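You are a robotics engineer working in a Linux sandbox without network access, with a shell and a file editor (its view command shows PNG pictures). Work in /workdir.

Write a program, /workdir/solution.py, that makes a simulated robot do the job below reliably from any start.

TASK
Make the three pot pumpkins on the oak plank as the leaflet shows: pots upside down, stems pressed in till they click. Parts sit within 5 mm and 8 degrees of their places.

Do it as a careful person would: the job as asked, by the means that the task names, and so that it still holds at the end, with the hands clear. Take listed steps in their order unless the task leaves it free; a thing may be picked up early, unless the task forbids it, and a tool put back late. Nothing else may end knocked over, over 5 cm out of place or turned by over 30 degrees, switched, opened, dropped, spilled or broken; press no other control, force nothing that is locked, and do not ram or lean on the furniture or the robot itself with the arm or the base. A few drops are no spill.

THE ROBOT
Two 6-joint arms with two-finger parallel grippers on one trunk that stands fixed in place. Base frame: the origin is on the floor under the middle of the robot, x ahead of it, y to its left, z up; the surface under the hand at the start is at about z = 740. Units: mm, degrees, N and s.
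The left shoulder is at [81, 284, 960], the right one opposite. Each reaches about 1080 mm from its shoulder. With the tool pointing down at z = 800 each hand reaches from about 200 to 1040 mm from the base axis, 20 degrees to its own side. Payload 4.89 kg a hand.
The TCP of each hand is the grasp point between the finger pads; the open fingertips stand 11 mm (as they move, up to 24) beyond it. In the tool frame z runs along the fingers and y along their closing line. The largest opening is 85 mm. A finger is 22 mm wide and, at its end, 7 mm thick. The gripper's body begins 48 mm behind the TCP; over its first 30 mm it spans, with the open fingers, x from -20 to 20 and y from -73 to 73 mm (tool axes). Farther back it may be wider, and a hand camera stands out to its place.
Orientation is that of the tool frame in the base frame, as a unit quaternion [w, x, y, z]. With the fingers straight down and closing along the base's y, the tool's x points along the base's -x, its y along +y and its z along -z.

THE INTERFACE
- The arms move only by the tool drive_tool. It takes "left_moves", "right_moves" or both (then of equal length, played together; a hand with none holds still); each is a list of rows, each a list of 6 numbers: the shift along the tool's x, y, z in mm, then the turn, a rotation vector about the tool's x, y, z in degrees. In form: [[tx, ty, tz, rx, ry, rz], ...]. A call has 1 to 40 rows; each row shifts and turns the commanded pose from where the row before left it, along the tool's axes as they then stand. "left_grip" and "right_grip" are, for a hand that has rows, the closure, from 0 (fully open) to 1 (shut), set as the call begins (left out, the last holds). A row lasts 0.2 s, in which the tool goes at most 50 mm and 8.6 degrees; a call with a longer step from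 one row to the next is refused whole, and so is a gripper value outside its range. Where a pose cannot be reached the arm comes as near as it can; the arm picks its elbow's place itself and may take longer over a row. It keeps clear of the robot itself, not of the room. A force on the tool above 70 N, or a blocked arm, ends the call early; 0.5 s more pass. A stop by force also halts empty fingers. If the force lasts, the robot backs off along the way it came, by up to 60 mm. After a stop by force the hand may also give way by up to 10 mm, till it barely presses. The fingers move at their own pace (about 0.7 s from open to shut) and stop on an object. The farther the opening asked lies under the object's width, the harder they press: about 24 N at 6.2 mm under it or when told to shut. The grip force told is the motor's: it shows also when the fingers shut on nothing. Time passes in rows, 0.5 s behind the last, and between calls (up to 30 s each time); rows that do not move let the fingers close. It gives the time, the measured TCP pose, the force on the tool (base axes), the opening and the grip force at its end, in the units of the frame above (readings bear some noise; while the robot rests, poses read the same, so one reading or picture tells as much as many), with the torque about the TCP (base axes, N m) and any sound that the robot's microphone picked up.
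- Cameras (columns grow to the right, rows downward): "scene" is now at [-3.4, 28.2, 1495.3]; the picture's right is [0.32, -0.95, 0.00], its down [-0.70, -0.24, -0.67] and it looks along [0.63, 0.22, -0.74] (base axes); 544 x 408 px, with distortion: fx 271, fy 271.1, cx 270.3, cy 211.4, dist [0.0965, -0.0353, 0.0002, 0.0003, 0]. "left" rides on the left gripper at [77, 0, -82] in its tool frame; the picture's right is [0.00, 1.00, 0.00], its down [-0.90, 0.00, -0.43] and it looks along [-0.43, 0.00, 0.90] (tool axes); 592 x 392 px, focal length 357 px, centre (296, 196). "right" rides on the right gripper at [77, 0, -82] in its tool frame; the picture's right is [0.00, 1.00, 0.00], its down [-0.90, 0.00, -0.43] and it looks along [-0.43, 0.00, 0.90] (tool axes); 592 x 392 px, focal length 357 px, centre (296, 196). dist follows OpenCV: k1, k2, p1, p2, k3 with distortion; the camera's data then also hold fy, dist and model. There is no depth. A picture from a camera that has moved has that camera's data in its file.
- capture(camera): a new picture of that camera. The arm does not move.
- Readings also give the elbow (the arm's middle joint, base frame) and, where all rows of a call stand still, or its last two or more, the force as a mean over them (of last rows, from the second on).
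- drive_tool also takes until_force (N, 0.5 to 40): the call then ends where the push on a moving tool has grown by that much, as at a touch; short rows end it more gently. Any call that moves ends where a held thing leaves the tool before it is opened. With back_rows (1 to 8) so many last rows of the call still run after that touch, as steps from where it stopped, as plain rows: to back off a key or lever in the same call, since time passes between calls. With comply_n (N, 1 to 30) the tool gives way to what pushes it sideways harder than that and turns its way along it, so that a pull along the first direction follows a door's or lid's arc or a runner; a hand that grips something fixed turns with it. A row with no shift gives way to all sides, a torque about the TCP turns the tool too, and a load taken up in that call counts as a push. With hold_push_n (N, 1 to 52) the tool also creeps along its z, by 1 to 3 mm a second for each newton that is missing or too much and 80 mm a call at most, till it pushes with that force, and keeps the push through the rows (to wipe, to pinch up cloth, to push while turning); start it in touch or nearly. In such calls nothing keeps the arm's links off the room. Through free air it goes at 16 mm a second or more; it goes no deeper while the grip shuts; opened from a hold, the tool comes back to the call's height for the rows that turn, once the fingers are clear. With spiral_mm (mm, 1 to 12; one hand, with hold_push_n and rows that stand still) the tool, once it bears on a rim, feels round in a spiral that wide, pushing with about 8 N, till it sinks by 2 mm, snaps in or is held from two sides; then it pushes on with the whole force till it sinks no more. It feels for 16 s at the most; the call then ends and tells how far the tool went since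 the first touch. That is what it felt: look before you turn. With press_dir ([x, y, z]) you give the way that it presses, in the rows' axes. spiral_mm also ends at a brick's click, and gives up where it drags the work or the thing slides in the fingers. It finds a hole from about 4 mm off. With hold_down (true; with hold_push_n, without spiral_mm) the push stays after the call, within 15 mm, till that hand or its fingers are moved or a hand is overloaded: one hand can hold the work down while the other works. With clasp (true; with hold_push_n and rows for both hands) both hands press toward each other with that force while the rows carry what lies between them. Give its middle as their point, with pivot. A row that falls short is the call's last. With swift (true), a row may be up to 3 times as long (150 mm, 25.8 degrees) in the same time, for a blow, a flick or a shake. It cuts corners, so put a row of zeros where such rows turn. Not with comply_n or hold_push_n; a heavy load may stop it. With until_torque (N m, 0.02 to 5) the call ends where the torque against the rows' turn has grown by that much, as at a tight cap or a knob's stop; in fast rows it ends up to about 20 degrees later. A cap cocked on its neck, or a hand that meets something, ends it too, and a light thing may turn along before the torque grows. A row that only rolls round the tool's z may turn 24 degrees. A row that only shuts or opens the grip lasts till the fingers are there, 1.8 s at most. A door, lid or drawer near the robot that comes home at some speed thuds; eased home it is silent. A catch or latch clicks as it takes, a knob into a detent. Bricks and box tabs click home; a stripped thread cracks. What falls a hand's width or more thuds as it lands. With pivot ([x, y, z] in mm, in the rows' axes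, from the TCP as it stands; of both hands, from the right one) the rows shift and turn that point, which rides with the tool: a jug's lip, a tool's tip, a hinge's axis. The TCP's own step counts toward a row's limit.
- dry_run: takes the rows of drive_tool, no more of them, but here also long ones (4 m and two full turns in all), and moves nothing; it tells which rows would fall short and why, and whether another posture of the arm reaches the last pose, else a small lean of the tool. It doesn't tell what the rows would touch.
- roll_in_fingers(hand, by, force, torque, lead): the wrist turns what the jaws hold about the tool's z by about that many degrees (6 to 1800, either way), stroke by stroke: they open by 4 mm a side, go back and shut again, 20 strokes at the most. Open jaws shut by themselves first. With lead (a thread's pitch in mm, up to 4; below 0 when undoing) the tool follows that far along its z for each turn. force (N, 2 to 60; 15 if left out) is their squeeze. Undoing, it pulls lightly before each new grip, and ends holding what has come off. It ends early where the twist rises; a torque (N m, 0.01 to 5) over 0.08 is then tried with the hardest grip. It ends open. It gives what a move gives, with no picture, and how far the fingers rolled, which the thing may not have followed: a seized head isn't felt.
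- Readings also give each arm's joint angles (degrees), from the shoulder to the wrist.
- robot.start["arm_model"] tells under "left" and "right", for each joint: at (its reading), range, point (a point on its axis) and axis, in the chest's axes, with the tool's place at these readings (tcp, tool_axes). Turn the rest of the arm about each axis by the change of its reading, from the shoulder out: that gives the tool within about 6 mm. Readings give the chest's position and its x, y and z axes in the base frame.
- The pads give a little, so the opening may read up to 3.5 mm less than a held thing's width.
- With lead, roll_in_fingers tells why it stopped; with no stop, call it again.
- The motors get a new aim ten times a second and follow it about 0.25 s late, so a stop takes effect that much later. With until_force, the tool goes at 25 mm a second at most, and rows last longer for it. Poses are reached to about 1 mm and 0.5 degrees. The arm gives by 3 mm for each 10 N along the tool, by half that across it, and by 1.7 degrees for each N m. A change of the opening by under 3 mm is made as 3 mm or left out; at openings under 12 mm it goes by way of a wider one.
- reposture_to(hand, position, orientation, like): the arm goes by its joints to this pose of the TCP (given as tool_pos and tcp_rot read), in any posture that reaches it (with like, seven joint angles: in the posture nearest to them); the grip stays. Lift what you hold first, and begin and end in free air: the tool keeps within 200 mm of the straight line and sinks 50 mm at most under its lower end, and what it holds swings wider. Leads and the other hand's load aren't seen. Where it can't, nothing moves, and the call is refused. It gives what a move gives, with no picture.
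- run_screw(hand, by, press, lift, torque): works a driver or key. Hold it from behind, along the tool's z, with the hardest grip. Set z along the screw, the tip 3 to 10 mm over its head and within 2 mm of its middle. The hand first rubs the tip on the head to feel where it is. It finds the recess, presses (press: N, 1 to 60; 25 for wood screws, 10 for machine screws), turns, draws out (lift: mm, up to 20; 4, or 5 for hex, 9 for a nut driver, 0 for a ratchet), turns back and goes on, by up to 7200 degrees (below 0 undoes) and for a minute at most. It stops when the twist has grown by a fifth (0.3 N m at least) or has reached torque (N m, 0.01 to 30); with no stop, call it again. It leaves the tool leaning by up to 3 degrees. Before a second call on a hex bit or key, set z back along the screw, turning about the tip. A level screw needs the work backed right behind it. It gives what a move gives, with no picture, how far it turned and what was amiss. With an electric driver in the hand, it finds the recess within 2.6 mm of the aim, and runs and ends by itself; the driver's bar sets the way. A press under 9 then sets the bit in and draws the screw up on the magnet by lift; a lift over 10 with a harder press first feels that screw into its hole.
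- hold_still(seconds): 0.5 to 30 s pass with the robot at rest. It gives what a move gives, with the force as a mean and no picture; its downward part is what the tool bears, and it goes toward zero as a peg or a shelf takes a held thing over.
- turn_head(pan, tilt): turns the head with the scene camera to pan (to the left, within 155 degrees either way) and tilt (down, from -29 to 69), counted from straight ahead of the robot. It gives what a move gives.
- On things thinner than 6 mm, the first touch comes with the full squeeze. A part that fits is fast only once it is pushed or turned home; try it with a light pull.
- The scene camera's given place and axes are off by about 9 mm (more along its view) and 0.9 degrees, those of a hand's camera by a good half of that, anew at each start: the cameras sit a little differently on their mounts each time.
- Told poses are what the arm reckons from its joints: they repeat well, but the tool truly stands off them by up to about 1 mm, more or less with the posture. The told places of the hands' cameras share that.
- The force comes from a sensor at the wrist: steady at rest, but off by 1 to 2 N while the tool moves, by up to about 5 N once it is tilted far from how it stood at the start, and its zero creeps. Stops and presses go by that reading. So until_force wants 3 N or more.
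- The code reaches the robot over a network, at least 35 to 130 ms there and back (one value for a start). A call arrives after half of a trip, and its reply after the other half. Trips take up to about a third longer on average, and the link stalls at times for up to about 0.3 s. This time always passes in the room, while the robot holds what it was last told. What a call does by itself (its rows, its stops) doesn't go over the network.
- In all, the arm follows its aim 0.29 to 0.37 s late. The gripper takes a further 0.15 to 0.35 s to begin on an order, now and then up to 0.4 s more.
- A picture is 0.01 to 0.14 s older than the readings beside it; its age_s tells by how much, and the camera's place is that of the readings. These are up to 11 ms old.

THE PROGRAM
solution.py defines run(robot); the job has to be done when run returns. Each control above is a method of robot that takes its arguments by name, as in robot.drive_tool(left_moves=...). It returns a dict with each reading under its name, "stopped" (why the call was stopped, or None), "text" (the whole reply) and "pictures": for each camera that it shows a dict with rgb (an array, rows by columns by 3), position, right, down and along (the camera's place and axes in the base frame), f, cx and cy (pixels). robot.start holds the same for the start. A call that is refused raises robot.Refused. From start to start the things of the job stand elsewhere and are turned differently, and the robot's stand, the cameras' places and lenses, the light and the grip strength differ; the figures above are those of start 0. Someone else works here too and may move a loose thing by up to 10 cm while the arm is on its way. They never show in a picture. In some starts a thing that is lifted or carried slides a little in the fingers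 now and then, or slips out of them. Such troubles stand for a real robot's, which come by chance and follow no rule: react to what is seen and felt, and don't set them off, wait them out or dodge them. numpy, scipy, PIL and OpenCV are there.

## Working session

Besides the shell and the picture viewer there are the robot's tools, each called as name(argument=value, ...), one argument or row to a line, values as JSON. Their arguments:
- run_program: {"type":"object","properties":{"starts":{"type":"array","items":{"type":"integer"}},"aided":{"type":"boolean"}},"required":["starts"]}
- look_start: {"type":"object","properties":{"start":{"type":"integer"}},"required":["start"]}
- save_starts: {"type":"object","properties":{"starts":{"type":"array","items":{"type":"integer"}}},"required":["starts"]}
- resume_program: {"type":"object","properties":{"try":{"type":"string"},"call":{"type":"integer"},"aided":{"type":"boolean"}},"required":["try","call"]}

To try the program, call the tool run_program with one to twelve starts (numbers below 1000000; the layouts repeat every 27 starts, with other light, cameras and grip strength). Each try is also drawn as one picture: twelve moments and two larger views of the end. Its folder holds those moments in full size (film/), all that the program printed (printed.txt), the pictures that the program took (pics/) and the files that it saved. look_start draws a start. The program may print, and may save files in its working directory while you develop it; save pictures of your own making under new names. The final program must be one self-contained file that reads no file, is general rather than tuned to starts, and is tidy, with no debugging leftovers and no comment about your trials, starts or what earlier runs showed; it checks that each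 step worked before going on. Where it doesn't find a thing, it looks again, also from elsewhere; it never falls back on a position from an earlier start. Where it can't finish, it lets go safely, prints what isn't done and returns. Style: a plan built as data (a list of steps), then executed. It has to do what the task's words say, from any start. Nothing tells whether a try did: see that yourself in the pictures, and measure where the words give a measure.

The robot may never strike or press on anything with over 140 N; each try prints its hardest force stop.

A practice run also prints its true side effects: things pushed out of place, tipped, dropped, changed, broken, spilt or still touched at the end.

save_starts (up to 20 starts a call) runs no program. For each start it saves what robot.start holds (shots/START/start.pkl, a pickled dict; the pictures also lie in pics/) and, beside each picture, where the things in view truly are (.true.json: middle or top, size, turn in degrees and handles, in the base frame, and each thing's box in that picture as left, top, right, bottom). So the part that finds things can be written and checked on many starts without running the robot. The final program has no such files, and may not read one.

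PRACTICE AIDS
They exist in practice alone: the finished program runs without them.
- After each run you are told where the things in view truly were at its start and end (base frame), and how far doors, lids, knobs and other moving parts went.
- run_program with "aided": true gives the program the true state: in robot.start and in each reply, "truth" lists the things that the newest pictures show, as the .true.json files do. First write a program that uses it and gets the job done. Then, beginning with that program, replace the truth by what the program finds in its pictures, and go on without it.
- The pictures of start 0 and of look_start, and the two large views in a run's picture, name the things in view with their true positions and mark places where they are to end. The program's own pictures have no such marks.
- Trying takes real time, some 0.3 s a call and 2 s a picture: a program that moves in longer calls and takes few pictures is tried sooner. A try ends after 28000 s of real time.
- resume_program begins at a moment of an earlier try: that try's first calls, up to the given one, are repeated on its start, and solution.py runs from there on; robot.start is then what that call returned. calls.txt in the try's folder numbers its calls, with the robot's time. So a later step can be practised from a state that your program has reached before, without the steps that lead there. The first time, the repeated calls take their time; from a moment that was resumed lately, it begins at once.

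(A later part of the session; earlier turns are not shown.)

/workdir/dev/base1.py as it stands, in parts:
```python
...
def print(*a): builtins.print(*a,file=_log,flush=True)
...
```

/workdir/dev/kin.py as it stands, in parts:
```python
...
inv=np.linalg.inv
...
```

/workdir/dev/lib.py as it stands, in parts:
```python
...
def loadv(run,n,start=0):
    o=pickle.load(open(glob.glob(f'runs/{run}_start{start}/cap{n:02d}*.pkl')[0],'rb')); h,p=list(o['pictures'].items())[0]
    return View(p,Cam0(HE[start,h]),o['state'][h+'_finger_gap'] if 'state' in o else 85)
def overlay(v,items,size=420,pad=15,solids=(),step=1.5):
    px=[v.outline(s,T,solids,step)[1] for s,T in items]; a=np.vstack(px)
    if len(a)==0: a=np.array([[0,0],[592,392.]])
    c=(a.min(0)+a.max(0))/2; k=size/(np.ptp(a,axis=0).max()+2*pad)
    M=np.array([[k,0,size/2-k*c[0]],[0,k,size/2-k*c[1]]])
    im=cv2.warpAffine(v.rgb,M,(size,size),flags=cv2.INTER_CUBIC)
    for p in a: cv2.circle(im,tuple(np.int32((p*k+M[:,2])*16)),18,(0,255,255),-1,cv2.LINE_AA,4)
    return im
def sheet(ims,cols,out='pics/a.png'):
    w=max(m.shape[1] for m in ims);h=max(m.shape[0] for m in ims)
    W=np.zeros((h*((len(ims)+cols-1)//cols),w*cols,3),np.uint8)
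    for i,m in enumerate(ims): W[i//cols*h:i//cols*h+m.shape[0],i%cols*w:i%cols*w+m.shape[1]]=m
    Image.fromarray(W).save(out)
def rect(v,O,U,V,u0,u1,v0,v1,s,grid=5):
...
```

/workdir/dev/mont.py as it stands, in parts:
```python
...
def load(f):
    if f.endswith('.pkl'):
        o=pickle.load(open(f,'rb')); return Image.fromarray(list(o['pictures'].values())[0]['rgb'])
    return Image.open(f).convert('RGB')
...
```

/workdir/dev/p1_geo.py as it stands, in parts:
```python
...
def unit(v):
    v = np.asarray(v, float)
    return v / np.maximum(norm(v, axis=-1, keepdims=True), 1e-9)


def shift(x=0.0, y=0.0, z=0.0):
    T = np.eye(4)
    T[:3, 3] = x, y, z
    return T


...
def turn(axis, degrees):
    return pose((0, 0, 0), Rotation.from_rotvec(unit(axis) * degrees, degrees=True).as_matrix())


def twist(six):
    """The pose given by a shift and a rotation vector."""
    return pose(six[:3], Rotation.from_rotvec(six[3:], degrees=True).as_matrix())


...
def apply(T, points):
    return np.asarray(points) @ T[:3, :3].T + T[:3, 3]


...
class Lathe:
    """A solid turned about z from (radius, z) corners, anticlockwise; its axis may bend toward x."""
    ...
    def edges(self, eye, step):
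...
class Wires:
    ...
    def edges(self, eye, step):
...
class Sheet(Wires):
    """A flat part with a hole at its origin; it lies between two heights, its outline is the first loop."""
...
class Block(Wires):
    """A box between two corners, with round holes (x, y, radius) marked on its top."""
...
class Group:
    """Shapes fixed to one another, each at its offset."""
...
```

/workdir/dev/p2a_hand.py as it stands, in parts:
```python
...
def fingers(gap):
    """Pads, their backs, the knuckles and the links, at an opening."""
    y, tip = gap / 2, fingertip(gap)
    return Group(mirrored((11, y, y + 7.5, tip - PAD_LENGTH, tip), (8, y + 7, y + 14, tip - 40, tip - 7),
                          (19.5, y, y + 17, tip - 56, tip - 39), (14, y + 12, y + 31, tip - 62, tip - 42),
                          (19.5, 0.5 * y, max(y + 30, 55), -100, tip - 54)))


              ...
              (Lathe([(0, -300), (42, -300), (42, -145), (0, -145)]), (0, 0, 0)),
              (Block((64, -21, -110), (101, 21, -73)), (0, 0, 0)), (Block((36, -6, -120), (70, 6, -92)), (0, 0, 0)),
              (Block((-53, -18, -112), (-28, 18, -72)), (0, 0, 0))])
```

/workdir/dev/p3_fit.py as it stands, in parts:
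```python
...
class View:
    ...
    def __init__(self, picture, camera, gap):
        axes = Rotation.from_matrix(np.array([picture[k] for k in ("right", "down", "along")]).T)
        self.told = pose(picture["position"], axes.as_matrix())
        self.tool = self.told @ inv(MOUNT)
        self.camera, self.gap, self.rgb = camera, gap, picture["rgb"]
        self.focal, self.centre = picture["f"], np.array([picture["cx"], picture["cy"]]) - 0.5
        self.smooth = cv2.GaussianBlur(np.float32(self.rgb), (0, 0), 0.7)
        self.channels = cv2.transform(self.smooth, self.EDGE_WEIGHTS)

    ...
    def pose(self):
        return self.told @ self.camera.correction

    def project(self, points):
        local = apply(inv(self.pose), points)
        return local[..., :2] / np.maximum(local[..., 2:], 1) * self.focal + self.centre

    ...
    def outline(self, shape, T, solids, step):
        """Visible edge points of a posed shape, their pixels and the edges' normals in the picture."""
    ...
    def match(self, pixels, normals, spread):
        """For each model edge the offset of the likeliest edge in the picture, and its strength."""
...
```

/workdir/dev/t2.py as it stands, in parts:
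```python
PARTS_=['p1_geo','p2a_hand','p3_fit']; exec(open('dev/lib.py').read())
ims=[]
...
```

View /workdir/pics/a.png

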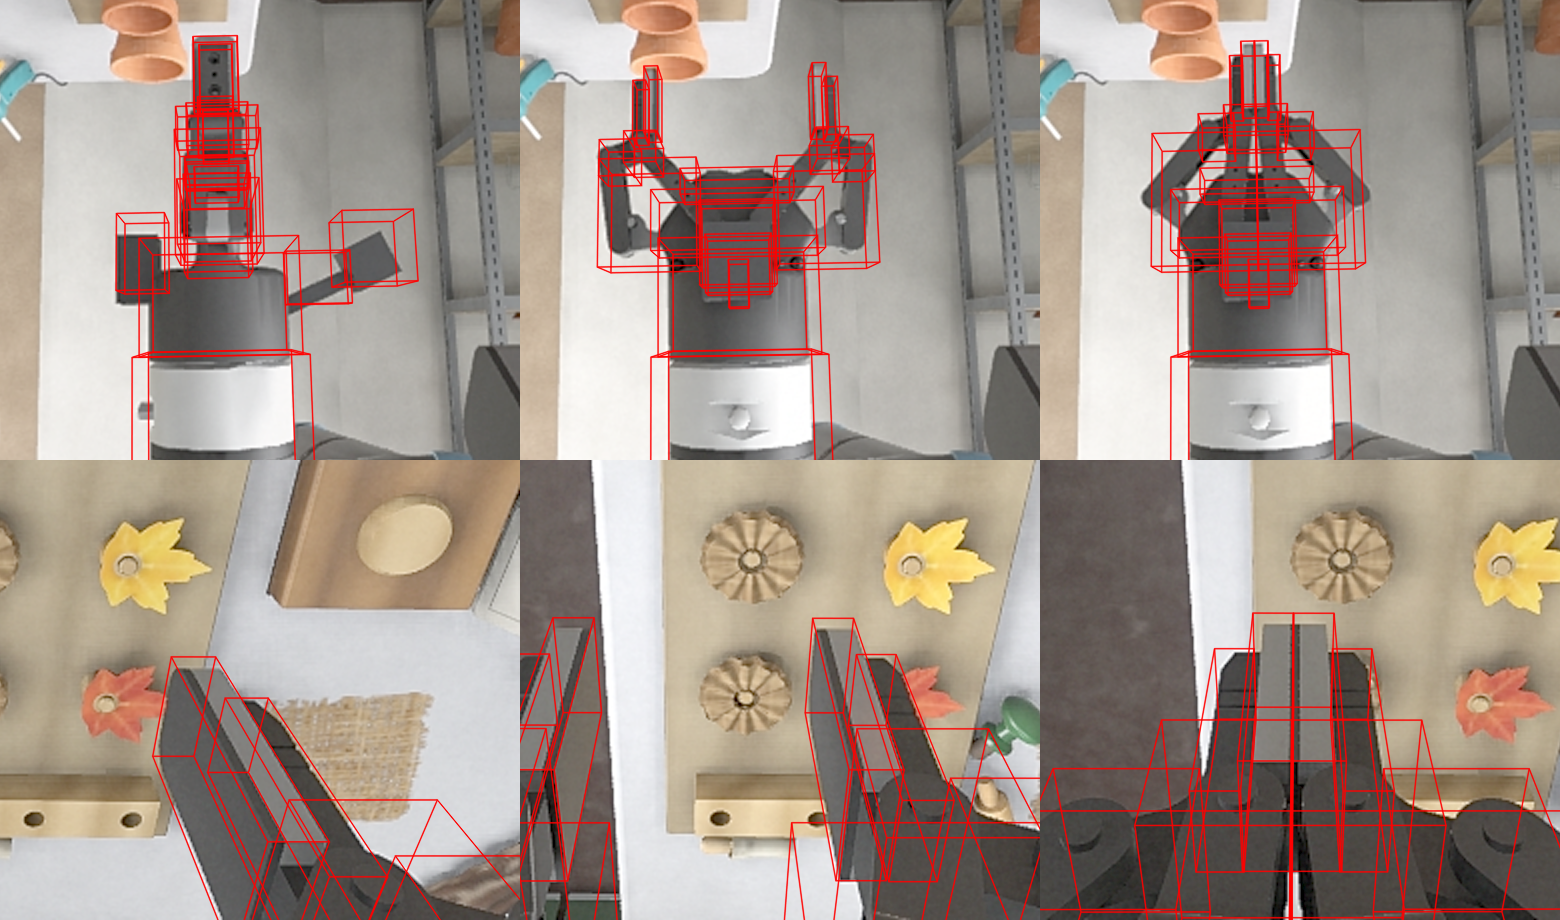

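```bash
cd /workdir; sed -i 's/max(y + 30, 55)/max(y + 30, 60)/; s/Block((-53, -18, -112), (-28, 18, -72))/Block((-53, -18, -118), (-28, 18, -78))/; s/Block((64, -21, -110), (101, 21, -73))/Block((64, -21, -112), (101, 21, -76))/' dev/p2a_hand.py
cat > dev/shapefit.py <<'E'
PARTS_=['p1_geo','p2a_hand','p3_fit']; exec(open('dev/lib.py').read())
from scipy.spatial import cKDTree
def shapefit(make,par,inst,doubt,step=1.5,its=4,psig=1.0,solids=(),reach=4):
    """inst: list of [pose, views]"""
    par=np.array(par,float); p0=par.copy()
    for it in range(its):
        S=make(par); obs=[]
        for I in inst:
            f=fit(S,I[0],I[1],doubt,solids,reach=reach if it==0 else 2); I[0]=f.pose
            for v in I[1]:
                P,px,n=v.outline(S,I[0],solids,step)
                if len(P)<5: continue
                g,s=v.match(px,n,2.0 if it<2 else 1.2); ok=s>.3
                obs.append((inst.index(I) if False else [k for k,J in enumerate(inst) if J is I][0],v,P[ok],px[ok]+g[ok,None]*n[ok],n[ok],s[ok]))
        def res(x):
            S=make(x[:len(par)]); out=[(x[:len(par)]-p0)/psig]
            Ts=[]
            for k,I in enumerate(inst):
                d=x[len(par)+6*k:len(par)+6*k+6]; A=shift(*I[0][:3,3]); Ts.append(A@twist(d)@inv(A)@I[0]); out.append(d/np.array(doubt))
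            for k,v,P,px,n,s in obs:
                T=Ts[k]; Q,W=S.edges(apply(inv(T),v.pose[:3,3]),.6); Q=apply(T,Q);W=W@T[:3,:3].T
                i=cKDTree(Q).query(P)[1]; q=v.project(Q[i]); nn=unit(v.project(Q[i]+.1*W[i])-q)[:,::-1]*(1,-1)
                nn*=np.sign((nn*n).sum(1))[:,None]
                out.append(s*((px-q)*nn).sum(1))
            return np.hstack(out)
        x=np.r_[par,np.zeros(6*len(inst))]
        for _ in range(2):
            r=res(x); J=np.array([(res(x+.05*e)-res(x-.05*e))/.1 for e in np.eye(len(x))]).T
            J=np.clip(J,-6,6); w=1/(1+(r/.7)**2); w[:len(x)]=1
            x=x-np.linalg.solve(J.T@(w[:,None]*J),J.T@(w*r))
        par=x[:len(par)]
        for k,I in enumerate(inst):
            A=shift(*I[0][:3,3]); I[0]=A@twist(x[len(par)+6*k:len(par)+6*k+6])@inv(A)@I[0]
    print('par',par.round(2).tolist(),'med',np.median(abs(r[len(x):])).round(2),'support',round(f.support,2))
    for I in inst: print('  pose',I[0][:3,3],'x',I[0][:3,0],'z',I[0][:3,2])
    return make(par)
L=lambda n:loadv('008',n)
def V7(s,h):
    out=[]
    for n in range(1,26):
        o=pickle.load(open(f'runs/007_start{s}/cap{n:02d}.pkl','rb'))
        if h in o['pictures'] and o['pictures'][h]['along'][2]<-.5 and o['pictures'][h]['position'][2]<1075: out.append(loadv('007',n,s))
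    return out
E
cat > dev/t3.py <<'E'
exec(open('dev/shapefit.py').read())
def pot(p):
    R,R2,hb,Rc,Rb,H,Ri,rh,t,Rib=p
    return Lathe([(Ri,0),(R-.7,0),(R,.7),(R2,hb),(Rc,hb),(Rb+.15,H-.8),(Rb-.7,H),(rh,H),(rh,H-t),(Rib,H-t)],creases=(0,3,6,7,8))
ims=[]
for par,P,vs in (([46,45.3,18,42.3,28.5,82,40.5,6,6,24],(674,566,831),[L(1),L(2),loadv('004',10)]),([39,38.5,15.5,35.5,24,70,34,6,6,19],(674,456,819),[L(3),L(4),L(2),L(1),loadv('004',10)]),([32,31.6,13,29,21.5,58,27,6,6,16],(673,359,807),[L(5),L(6),L(3),L(4),loadv('004',10)])):
    I=[[shift(*P)@turn(X,180),vs]]
    S=shapefit(pot,par,I,[2,2,.3,.1,.1,.01],step=2.5)
    ims+=[overlay(v,[(S,I[0][0])],380,step=2.5) for v in vs[:2]]
def cork(p):
    rt,c,rp,Lp,r0,r1,H=p
    return Lathe([(0,-Lp),(rt,-Lp),(rp,c-Lp),(rp,0),(r0-.4,0),(r0,.5),(r1,H-.8),(r1-.8,H),(0,H)],creases=(1,4,7))
def lying(P,az,el,mid): return shift(*P)@turn(Z,az)@turn(Y,90-el)@shift(z=-mid)
vs=[L(15),L(16),L(17),L(18),loadv('004',11),loadv('004',12)]
I=[[lying((788,-131,751),-68,0,9),vs]]; S=shapefit(cork,[3.8,3,5.6,18.5,10.3,11,36],I,[3,3,2,5,5,5],reach=8); ims+=[overlay(v,[(S,I[0][0])],380) for v in vs[:3]]
def knob(p):
    rt,c,rp,Lp,rf,hf,rf2,hf2,rn,hn,rn2,hn2,r1,h1,r2,h2,r3,h3,r4,h4,r5,h5,H=p
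    return Lathe([(0,-Lp),(rt,-Lp),(rp,c-Lp),(rp,0),(rf,0),(rf,hf),(rf2,hf2),(rn,hn),(rn2,hn2),(r1,h1),(r2,h2),(r3,h3),(r4,h4),(r5,h5),(0,H)],creases=(1,4))
I=[[lying((782,-67,752),52,12,8),vs]]; S=shapefit(knob,[3.8,3,5.6,18,11.5,2.5,9,4.5,5.5,7,5.5,13,10,16,15,19.5,16,24,13.5,29,8,32.5,34],I,[3,3,2,5,5,5],reach=8); ims+=[overlay(v,[(S,I[0][0])],380) for v in vs[1:4]]+[overlay(vs[4],[(S,I[0][0])],380)]
sheet(ims,5)
E
time python3 dev/t3.py
```

```text
par [45.76, 44.91, 18.76, 42.61, 27.83, 82.48, 40.18, 6.28, 6.43, 24.0] med 0.16 support 0.73
  pose [673.21 565.85 831.14] x [ 1.   -0.    0.01] z [ 0.01  0.   -1.  ]
par [38.77, 38.03, 15.85, 35.43, 23.95, 70.04, 33.39, 6.24, 5.64, 19.0] med 0.17 support 0.76
  pose [672.43 455.8  818.86] x [ 1. -0.  0.] z [ 0. -0. -1.]
par [31.82, 31.16, 12.95, 28.43, 20.91, 57.94, 26.57, 6.23, 5.37, 16.0] med 0.19 support 0.74
  pose [671.82 358.87 806.72] x [1. 0. 0.] z [ 0. -0. -1.]
par [3.64, 3.04, 5.5, 18.67, 10.47, 10.63, 35.61] med 0.18 support 0.7
  pose [ 785.07 -123.3   750.37] x [ 0.03  0.01 -1.  ] z [ 0.38 -0.93  0.  ]
par [3.27, 3.5, 5.49, 18.54, 10.76, 2.93, 8.93, 4.39, 6.07, 7.11, 5.72, 13.51, 9.17, 17.2, 14.83, 20.3, 15.91, 24.97, 13.44, 28.23, 8.3, 31.95, 34.0] med 0.21 support 0.69
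  pose [778.83 -73.01 750.27] x [ 0.1   0.17 -0.98] z [0.5  0.84 0.2 ]
real	0m30.548s
user	0m30.327s
sys	0m0.221s
```

View /workdir/pics/a.png

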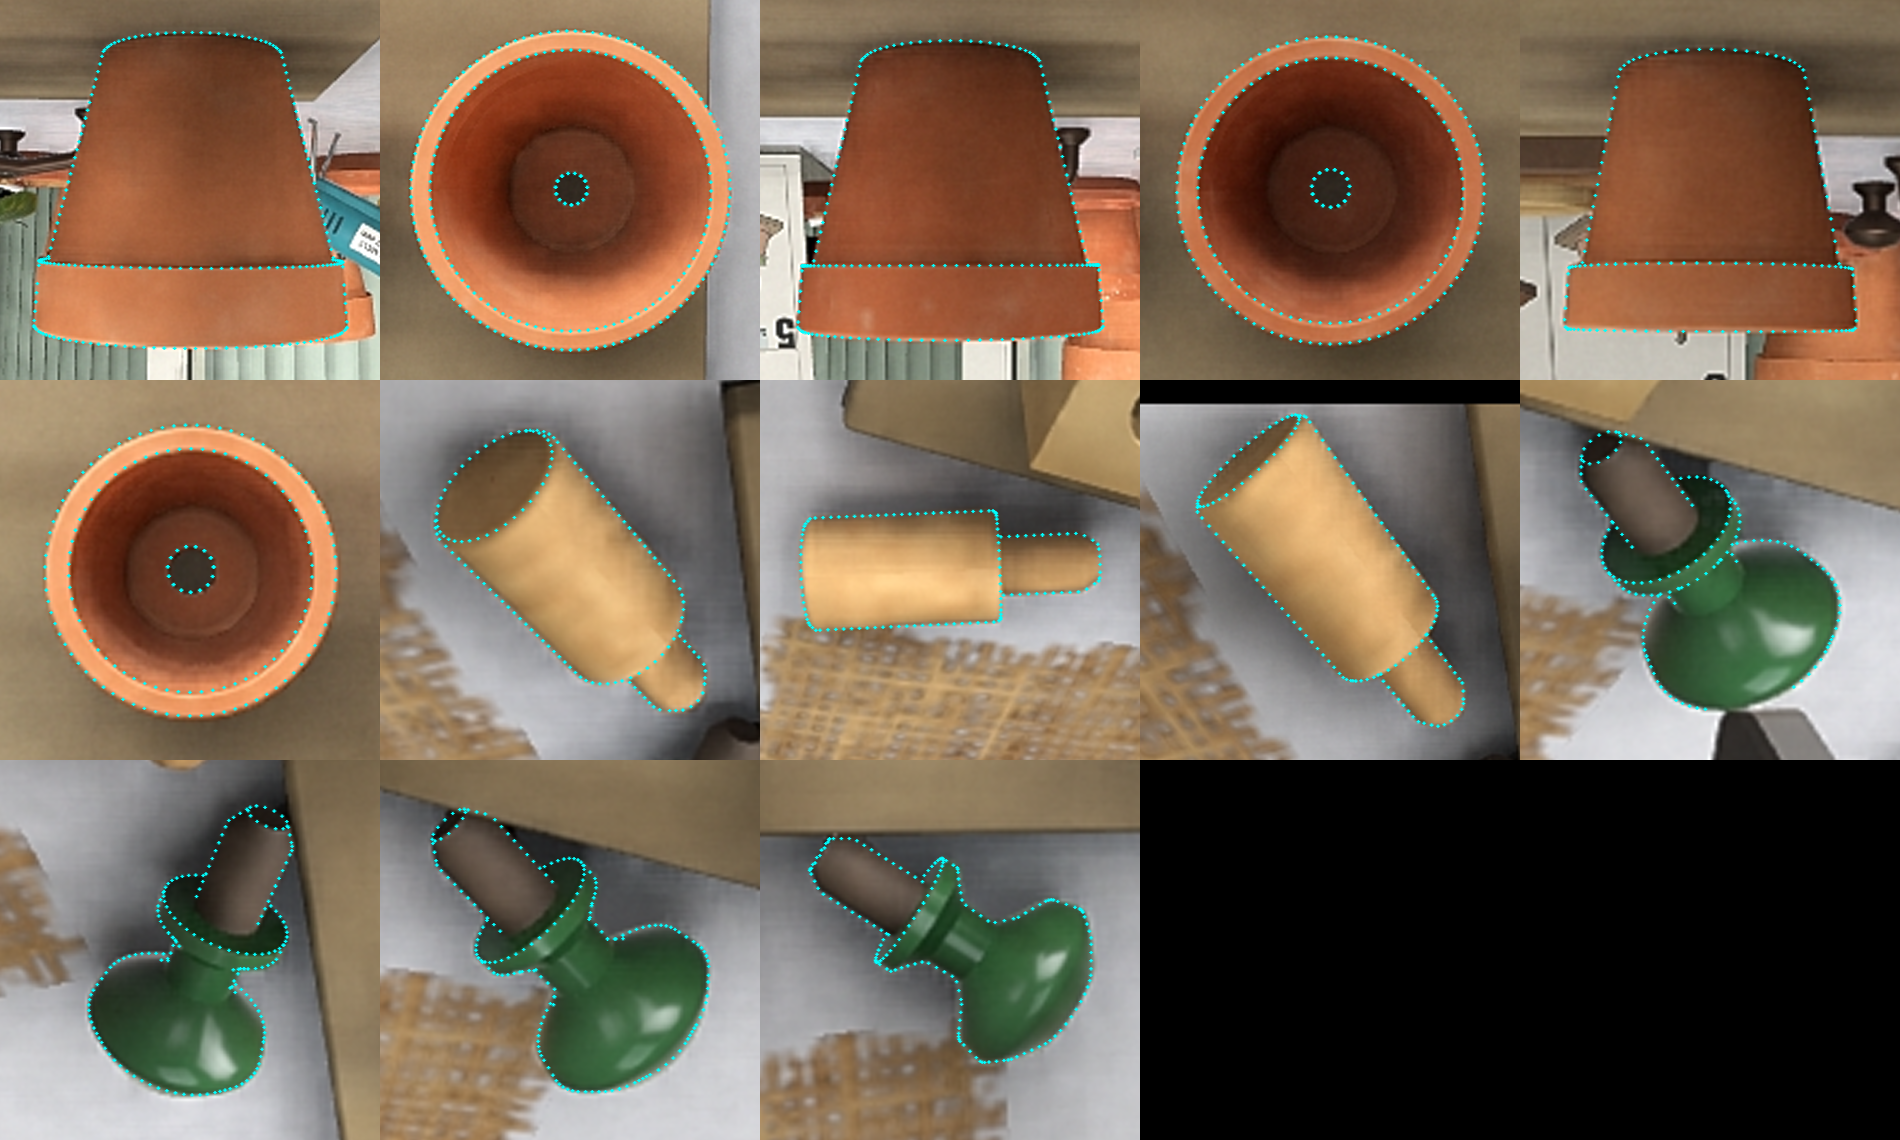

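```bash
cd /workdir; cat > dev/t4.py <<'E'
exec(open('dev/shapefit.py').read())
ims=[]
half=np.array([(0,43),(4.8,32.5),(7.2,33.2),(9,27),(9.4,20.5),(18.3,24.2),(19.8,22.6),(28,24),(24.8,15.5),(25,13),(22,7.5),(18.2,4.3),(24.2,-4.7),(19.5,-8),(13,-10),(7,-11.7),(0,-12.2)])
def leaf(p):
    h=p[5:].reshape(-1,2).copy(); h[0,0]=h[-1,0]=0
    o=np.r_[h[::-1],h[1:-1]*(-1,1)]
    z=p[0]+p[1]*(o[:,0]/28)**2+p[2]*(o[:,1]/43)**2+0*p[3]
    return Sheet([np.c_[o,z]],(p[3],p[4]),0,1.5)
vs=[L(7),L(8),L(9),loadv('004',8),loadv('004',9)]
I=[[shift(706,146,763)@turn(Z,-90),vs],[shift(706,56,763)@turn(Z,-90),[L(7),L(9),loadv('004',8)]],[shift(706,-34,763)@turn(Z,-90),[loadv('004',11),loadv('004',13)]]]
S=shapefit(leaf,np.r_[1.5,2.5,4,7.4,2,half.ravel()],I,[2,2,.05,.05,.05,1],psig=.7); ims+=[overlay(v,[(S,I[0][0])],380) for v in vs[:3]]
def collar(p):
    a=np.arange(112)*2*np.pi/112; d=np.c_[np.cos(a),np.sin(a),0*a]
    def wave(r,z,amp,ph,w): return d*(r+w*np.cos(28*(a-np.radians(ph))))[:,None]+(z+amp*np.cos(14*(a-np.radians(ph))))[:,None]*Z
    return Sheet([wave(*p[:5]),wave(*p[5:10])],(p[10],p[11]),1.5,5.5)
vs=[L(10),L(8),loadv('004',9),loadv('004',12)]
best=[]
for ph in (0,6.4,12.9,19.3):
  for ph2 in (0,6.4,12.9,19.3):
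    S=collar([25.8,2,1.6,ph,.3,24,6.2,1.6,ph2,.3,7.5,6.5]); T=shift(624,146,757)@turn(Z,-90)
    best.append((round(fit(S,T,vs[:3]+[L(11)],[1,1,.1,.1,.1,.1],reach=2).support,3),ph,ph2))
print(sorted(best)[::-1][:5]); _,ph,ph2=max(best)
I=[[shift(624,146,757)@turn(Z,-90),vs[:3]+[L(11)]],[shift(624,-34,757)@turn(Z,-90),[loadv('004',12),loadv('004',13)]]]
S=shapefit(collar,[25.8,2,1.6,ph,.3,24,6.2,1.6,ph2,.3,7.5,6.5],I,[2,2,.05,.05,.05,.1],reach=2); ims+=[overlay(v,[(S,I[0][0])],380) for v in vs[:2]]+[overlay(L(11),[(S,I[0][0])],380)]
def plank(p):
    return Group([(Block((-p[0],-p[1],0),(p[0],p[1],p[2])),(0,0,0))]+[(Lathe([(0,20),(r,20),(r,20+p[3]),(r-p[4],p[5]),(0,p[5])],creases=(1,3)),(x,0,0)) for x,r in p[6:].reshape(3,2)])
vs=[L(12),L(13),L(14),loadv('004',1),loadv('004',8)]
I=[[shift(848,180,740)@turn(Z,-90),vs]]
S=shapefit(plank,[155,52.5,19.5,2.5,2.5,25,-98,36,12,29,108,22.5],I,[2,2,.05,.05,.05,1],step=3,reach=6); ims+=[overlay(v,[(S,I[0][0])],760,step=3)[190:570] for v in vs[:2]]
sheet(ims[:6],6,'pics/b.png')
a=np.array(Image.open('pics/b.png'))
Image.fromarray(np.vstack([a[:,:1140],a[:,1140:],np.hstack(ims[6:])[:,:1140]])).save('pics/a.png')
sheet([rect(L(22),[672,231,771],-Y,X,300,410,-105,105,4),rect(L(22),[672,231,749],-Y,X,300,410,-105,105,4),rect(L(12),[848,180,740],-Y,X,-20,180,-70,140,4)],3,'pics/b.png')
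E
time python3 dev/t4.py
```

```text
par [0.07, 1.84, 4.6, 7.26, 1.23, 0.0, 43.1, 5.19, 32.49, 7.6, 32.7, 9.21, 27.18, 9.62, 19.91, 17.97, 24.01, 20.01, 22.16, 28.27, 23.84, 24.76, 15.13, 25.24, 12.28, 22.11, 7.5, 18.39, 4.14, 25.31, -5.27, 19.26, -7.95, 13.18, -11.08, 7.38, -13.42, 0.0, -12.96] med 0.25 support 0.76
  pose [706.44 145.73 763.11] x [-0.01 -1.    0.  ] z [-0.  0.  1.]
  pose [705.71  55.39 762.98] x [-0.01 -1.    0.  ] z [-0.  0.  1.]
  pose [706.23 -34.17 762.98] x [-0. -1. -0.] z [-0. -0.  1.]
[(0.398, 0, 6.4), (0.397, 6.4, 6.4), (0.395, 6.4, 0), (0.392, 6.4, 19.3), (0.39, 6.4, 12.9)]
par [26.45, 1.62, 1.56, 0.18, 0.25, 24.37, 6.08, 1.27, 6.11, 0.09, 7.6, 5.87] med 0.51 support 0.37
  pose [624.34 146.13 757.02] x [ 0. -1.  0.] z [-0.  0.  1.]
  pose [623.92 -33.96 756.94] x [-0. -1.  0.] z [-0.  0.  1.]
par [153.99, 52.48, 17.75, 1.59, 2.1, 25.33, -98.32, 35.74, 11.82, 28.85, 107.89, 22.08] med 0.23 support 0.6
  pose [846.79 179.27 739.83] x [-0. -1. -0.] z [ 0.01 -0.    1.  ]
real	0m29.433s
user	0m29.823s
sys	0m0.324s
```

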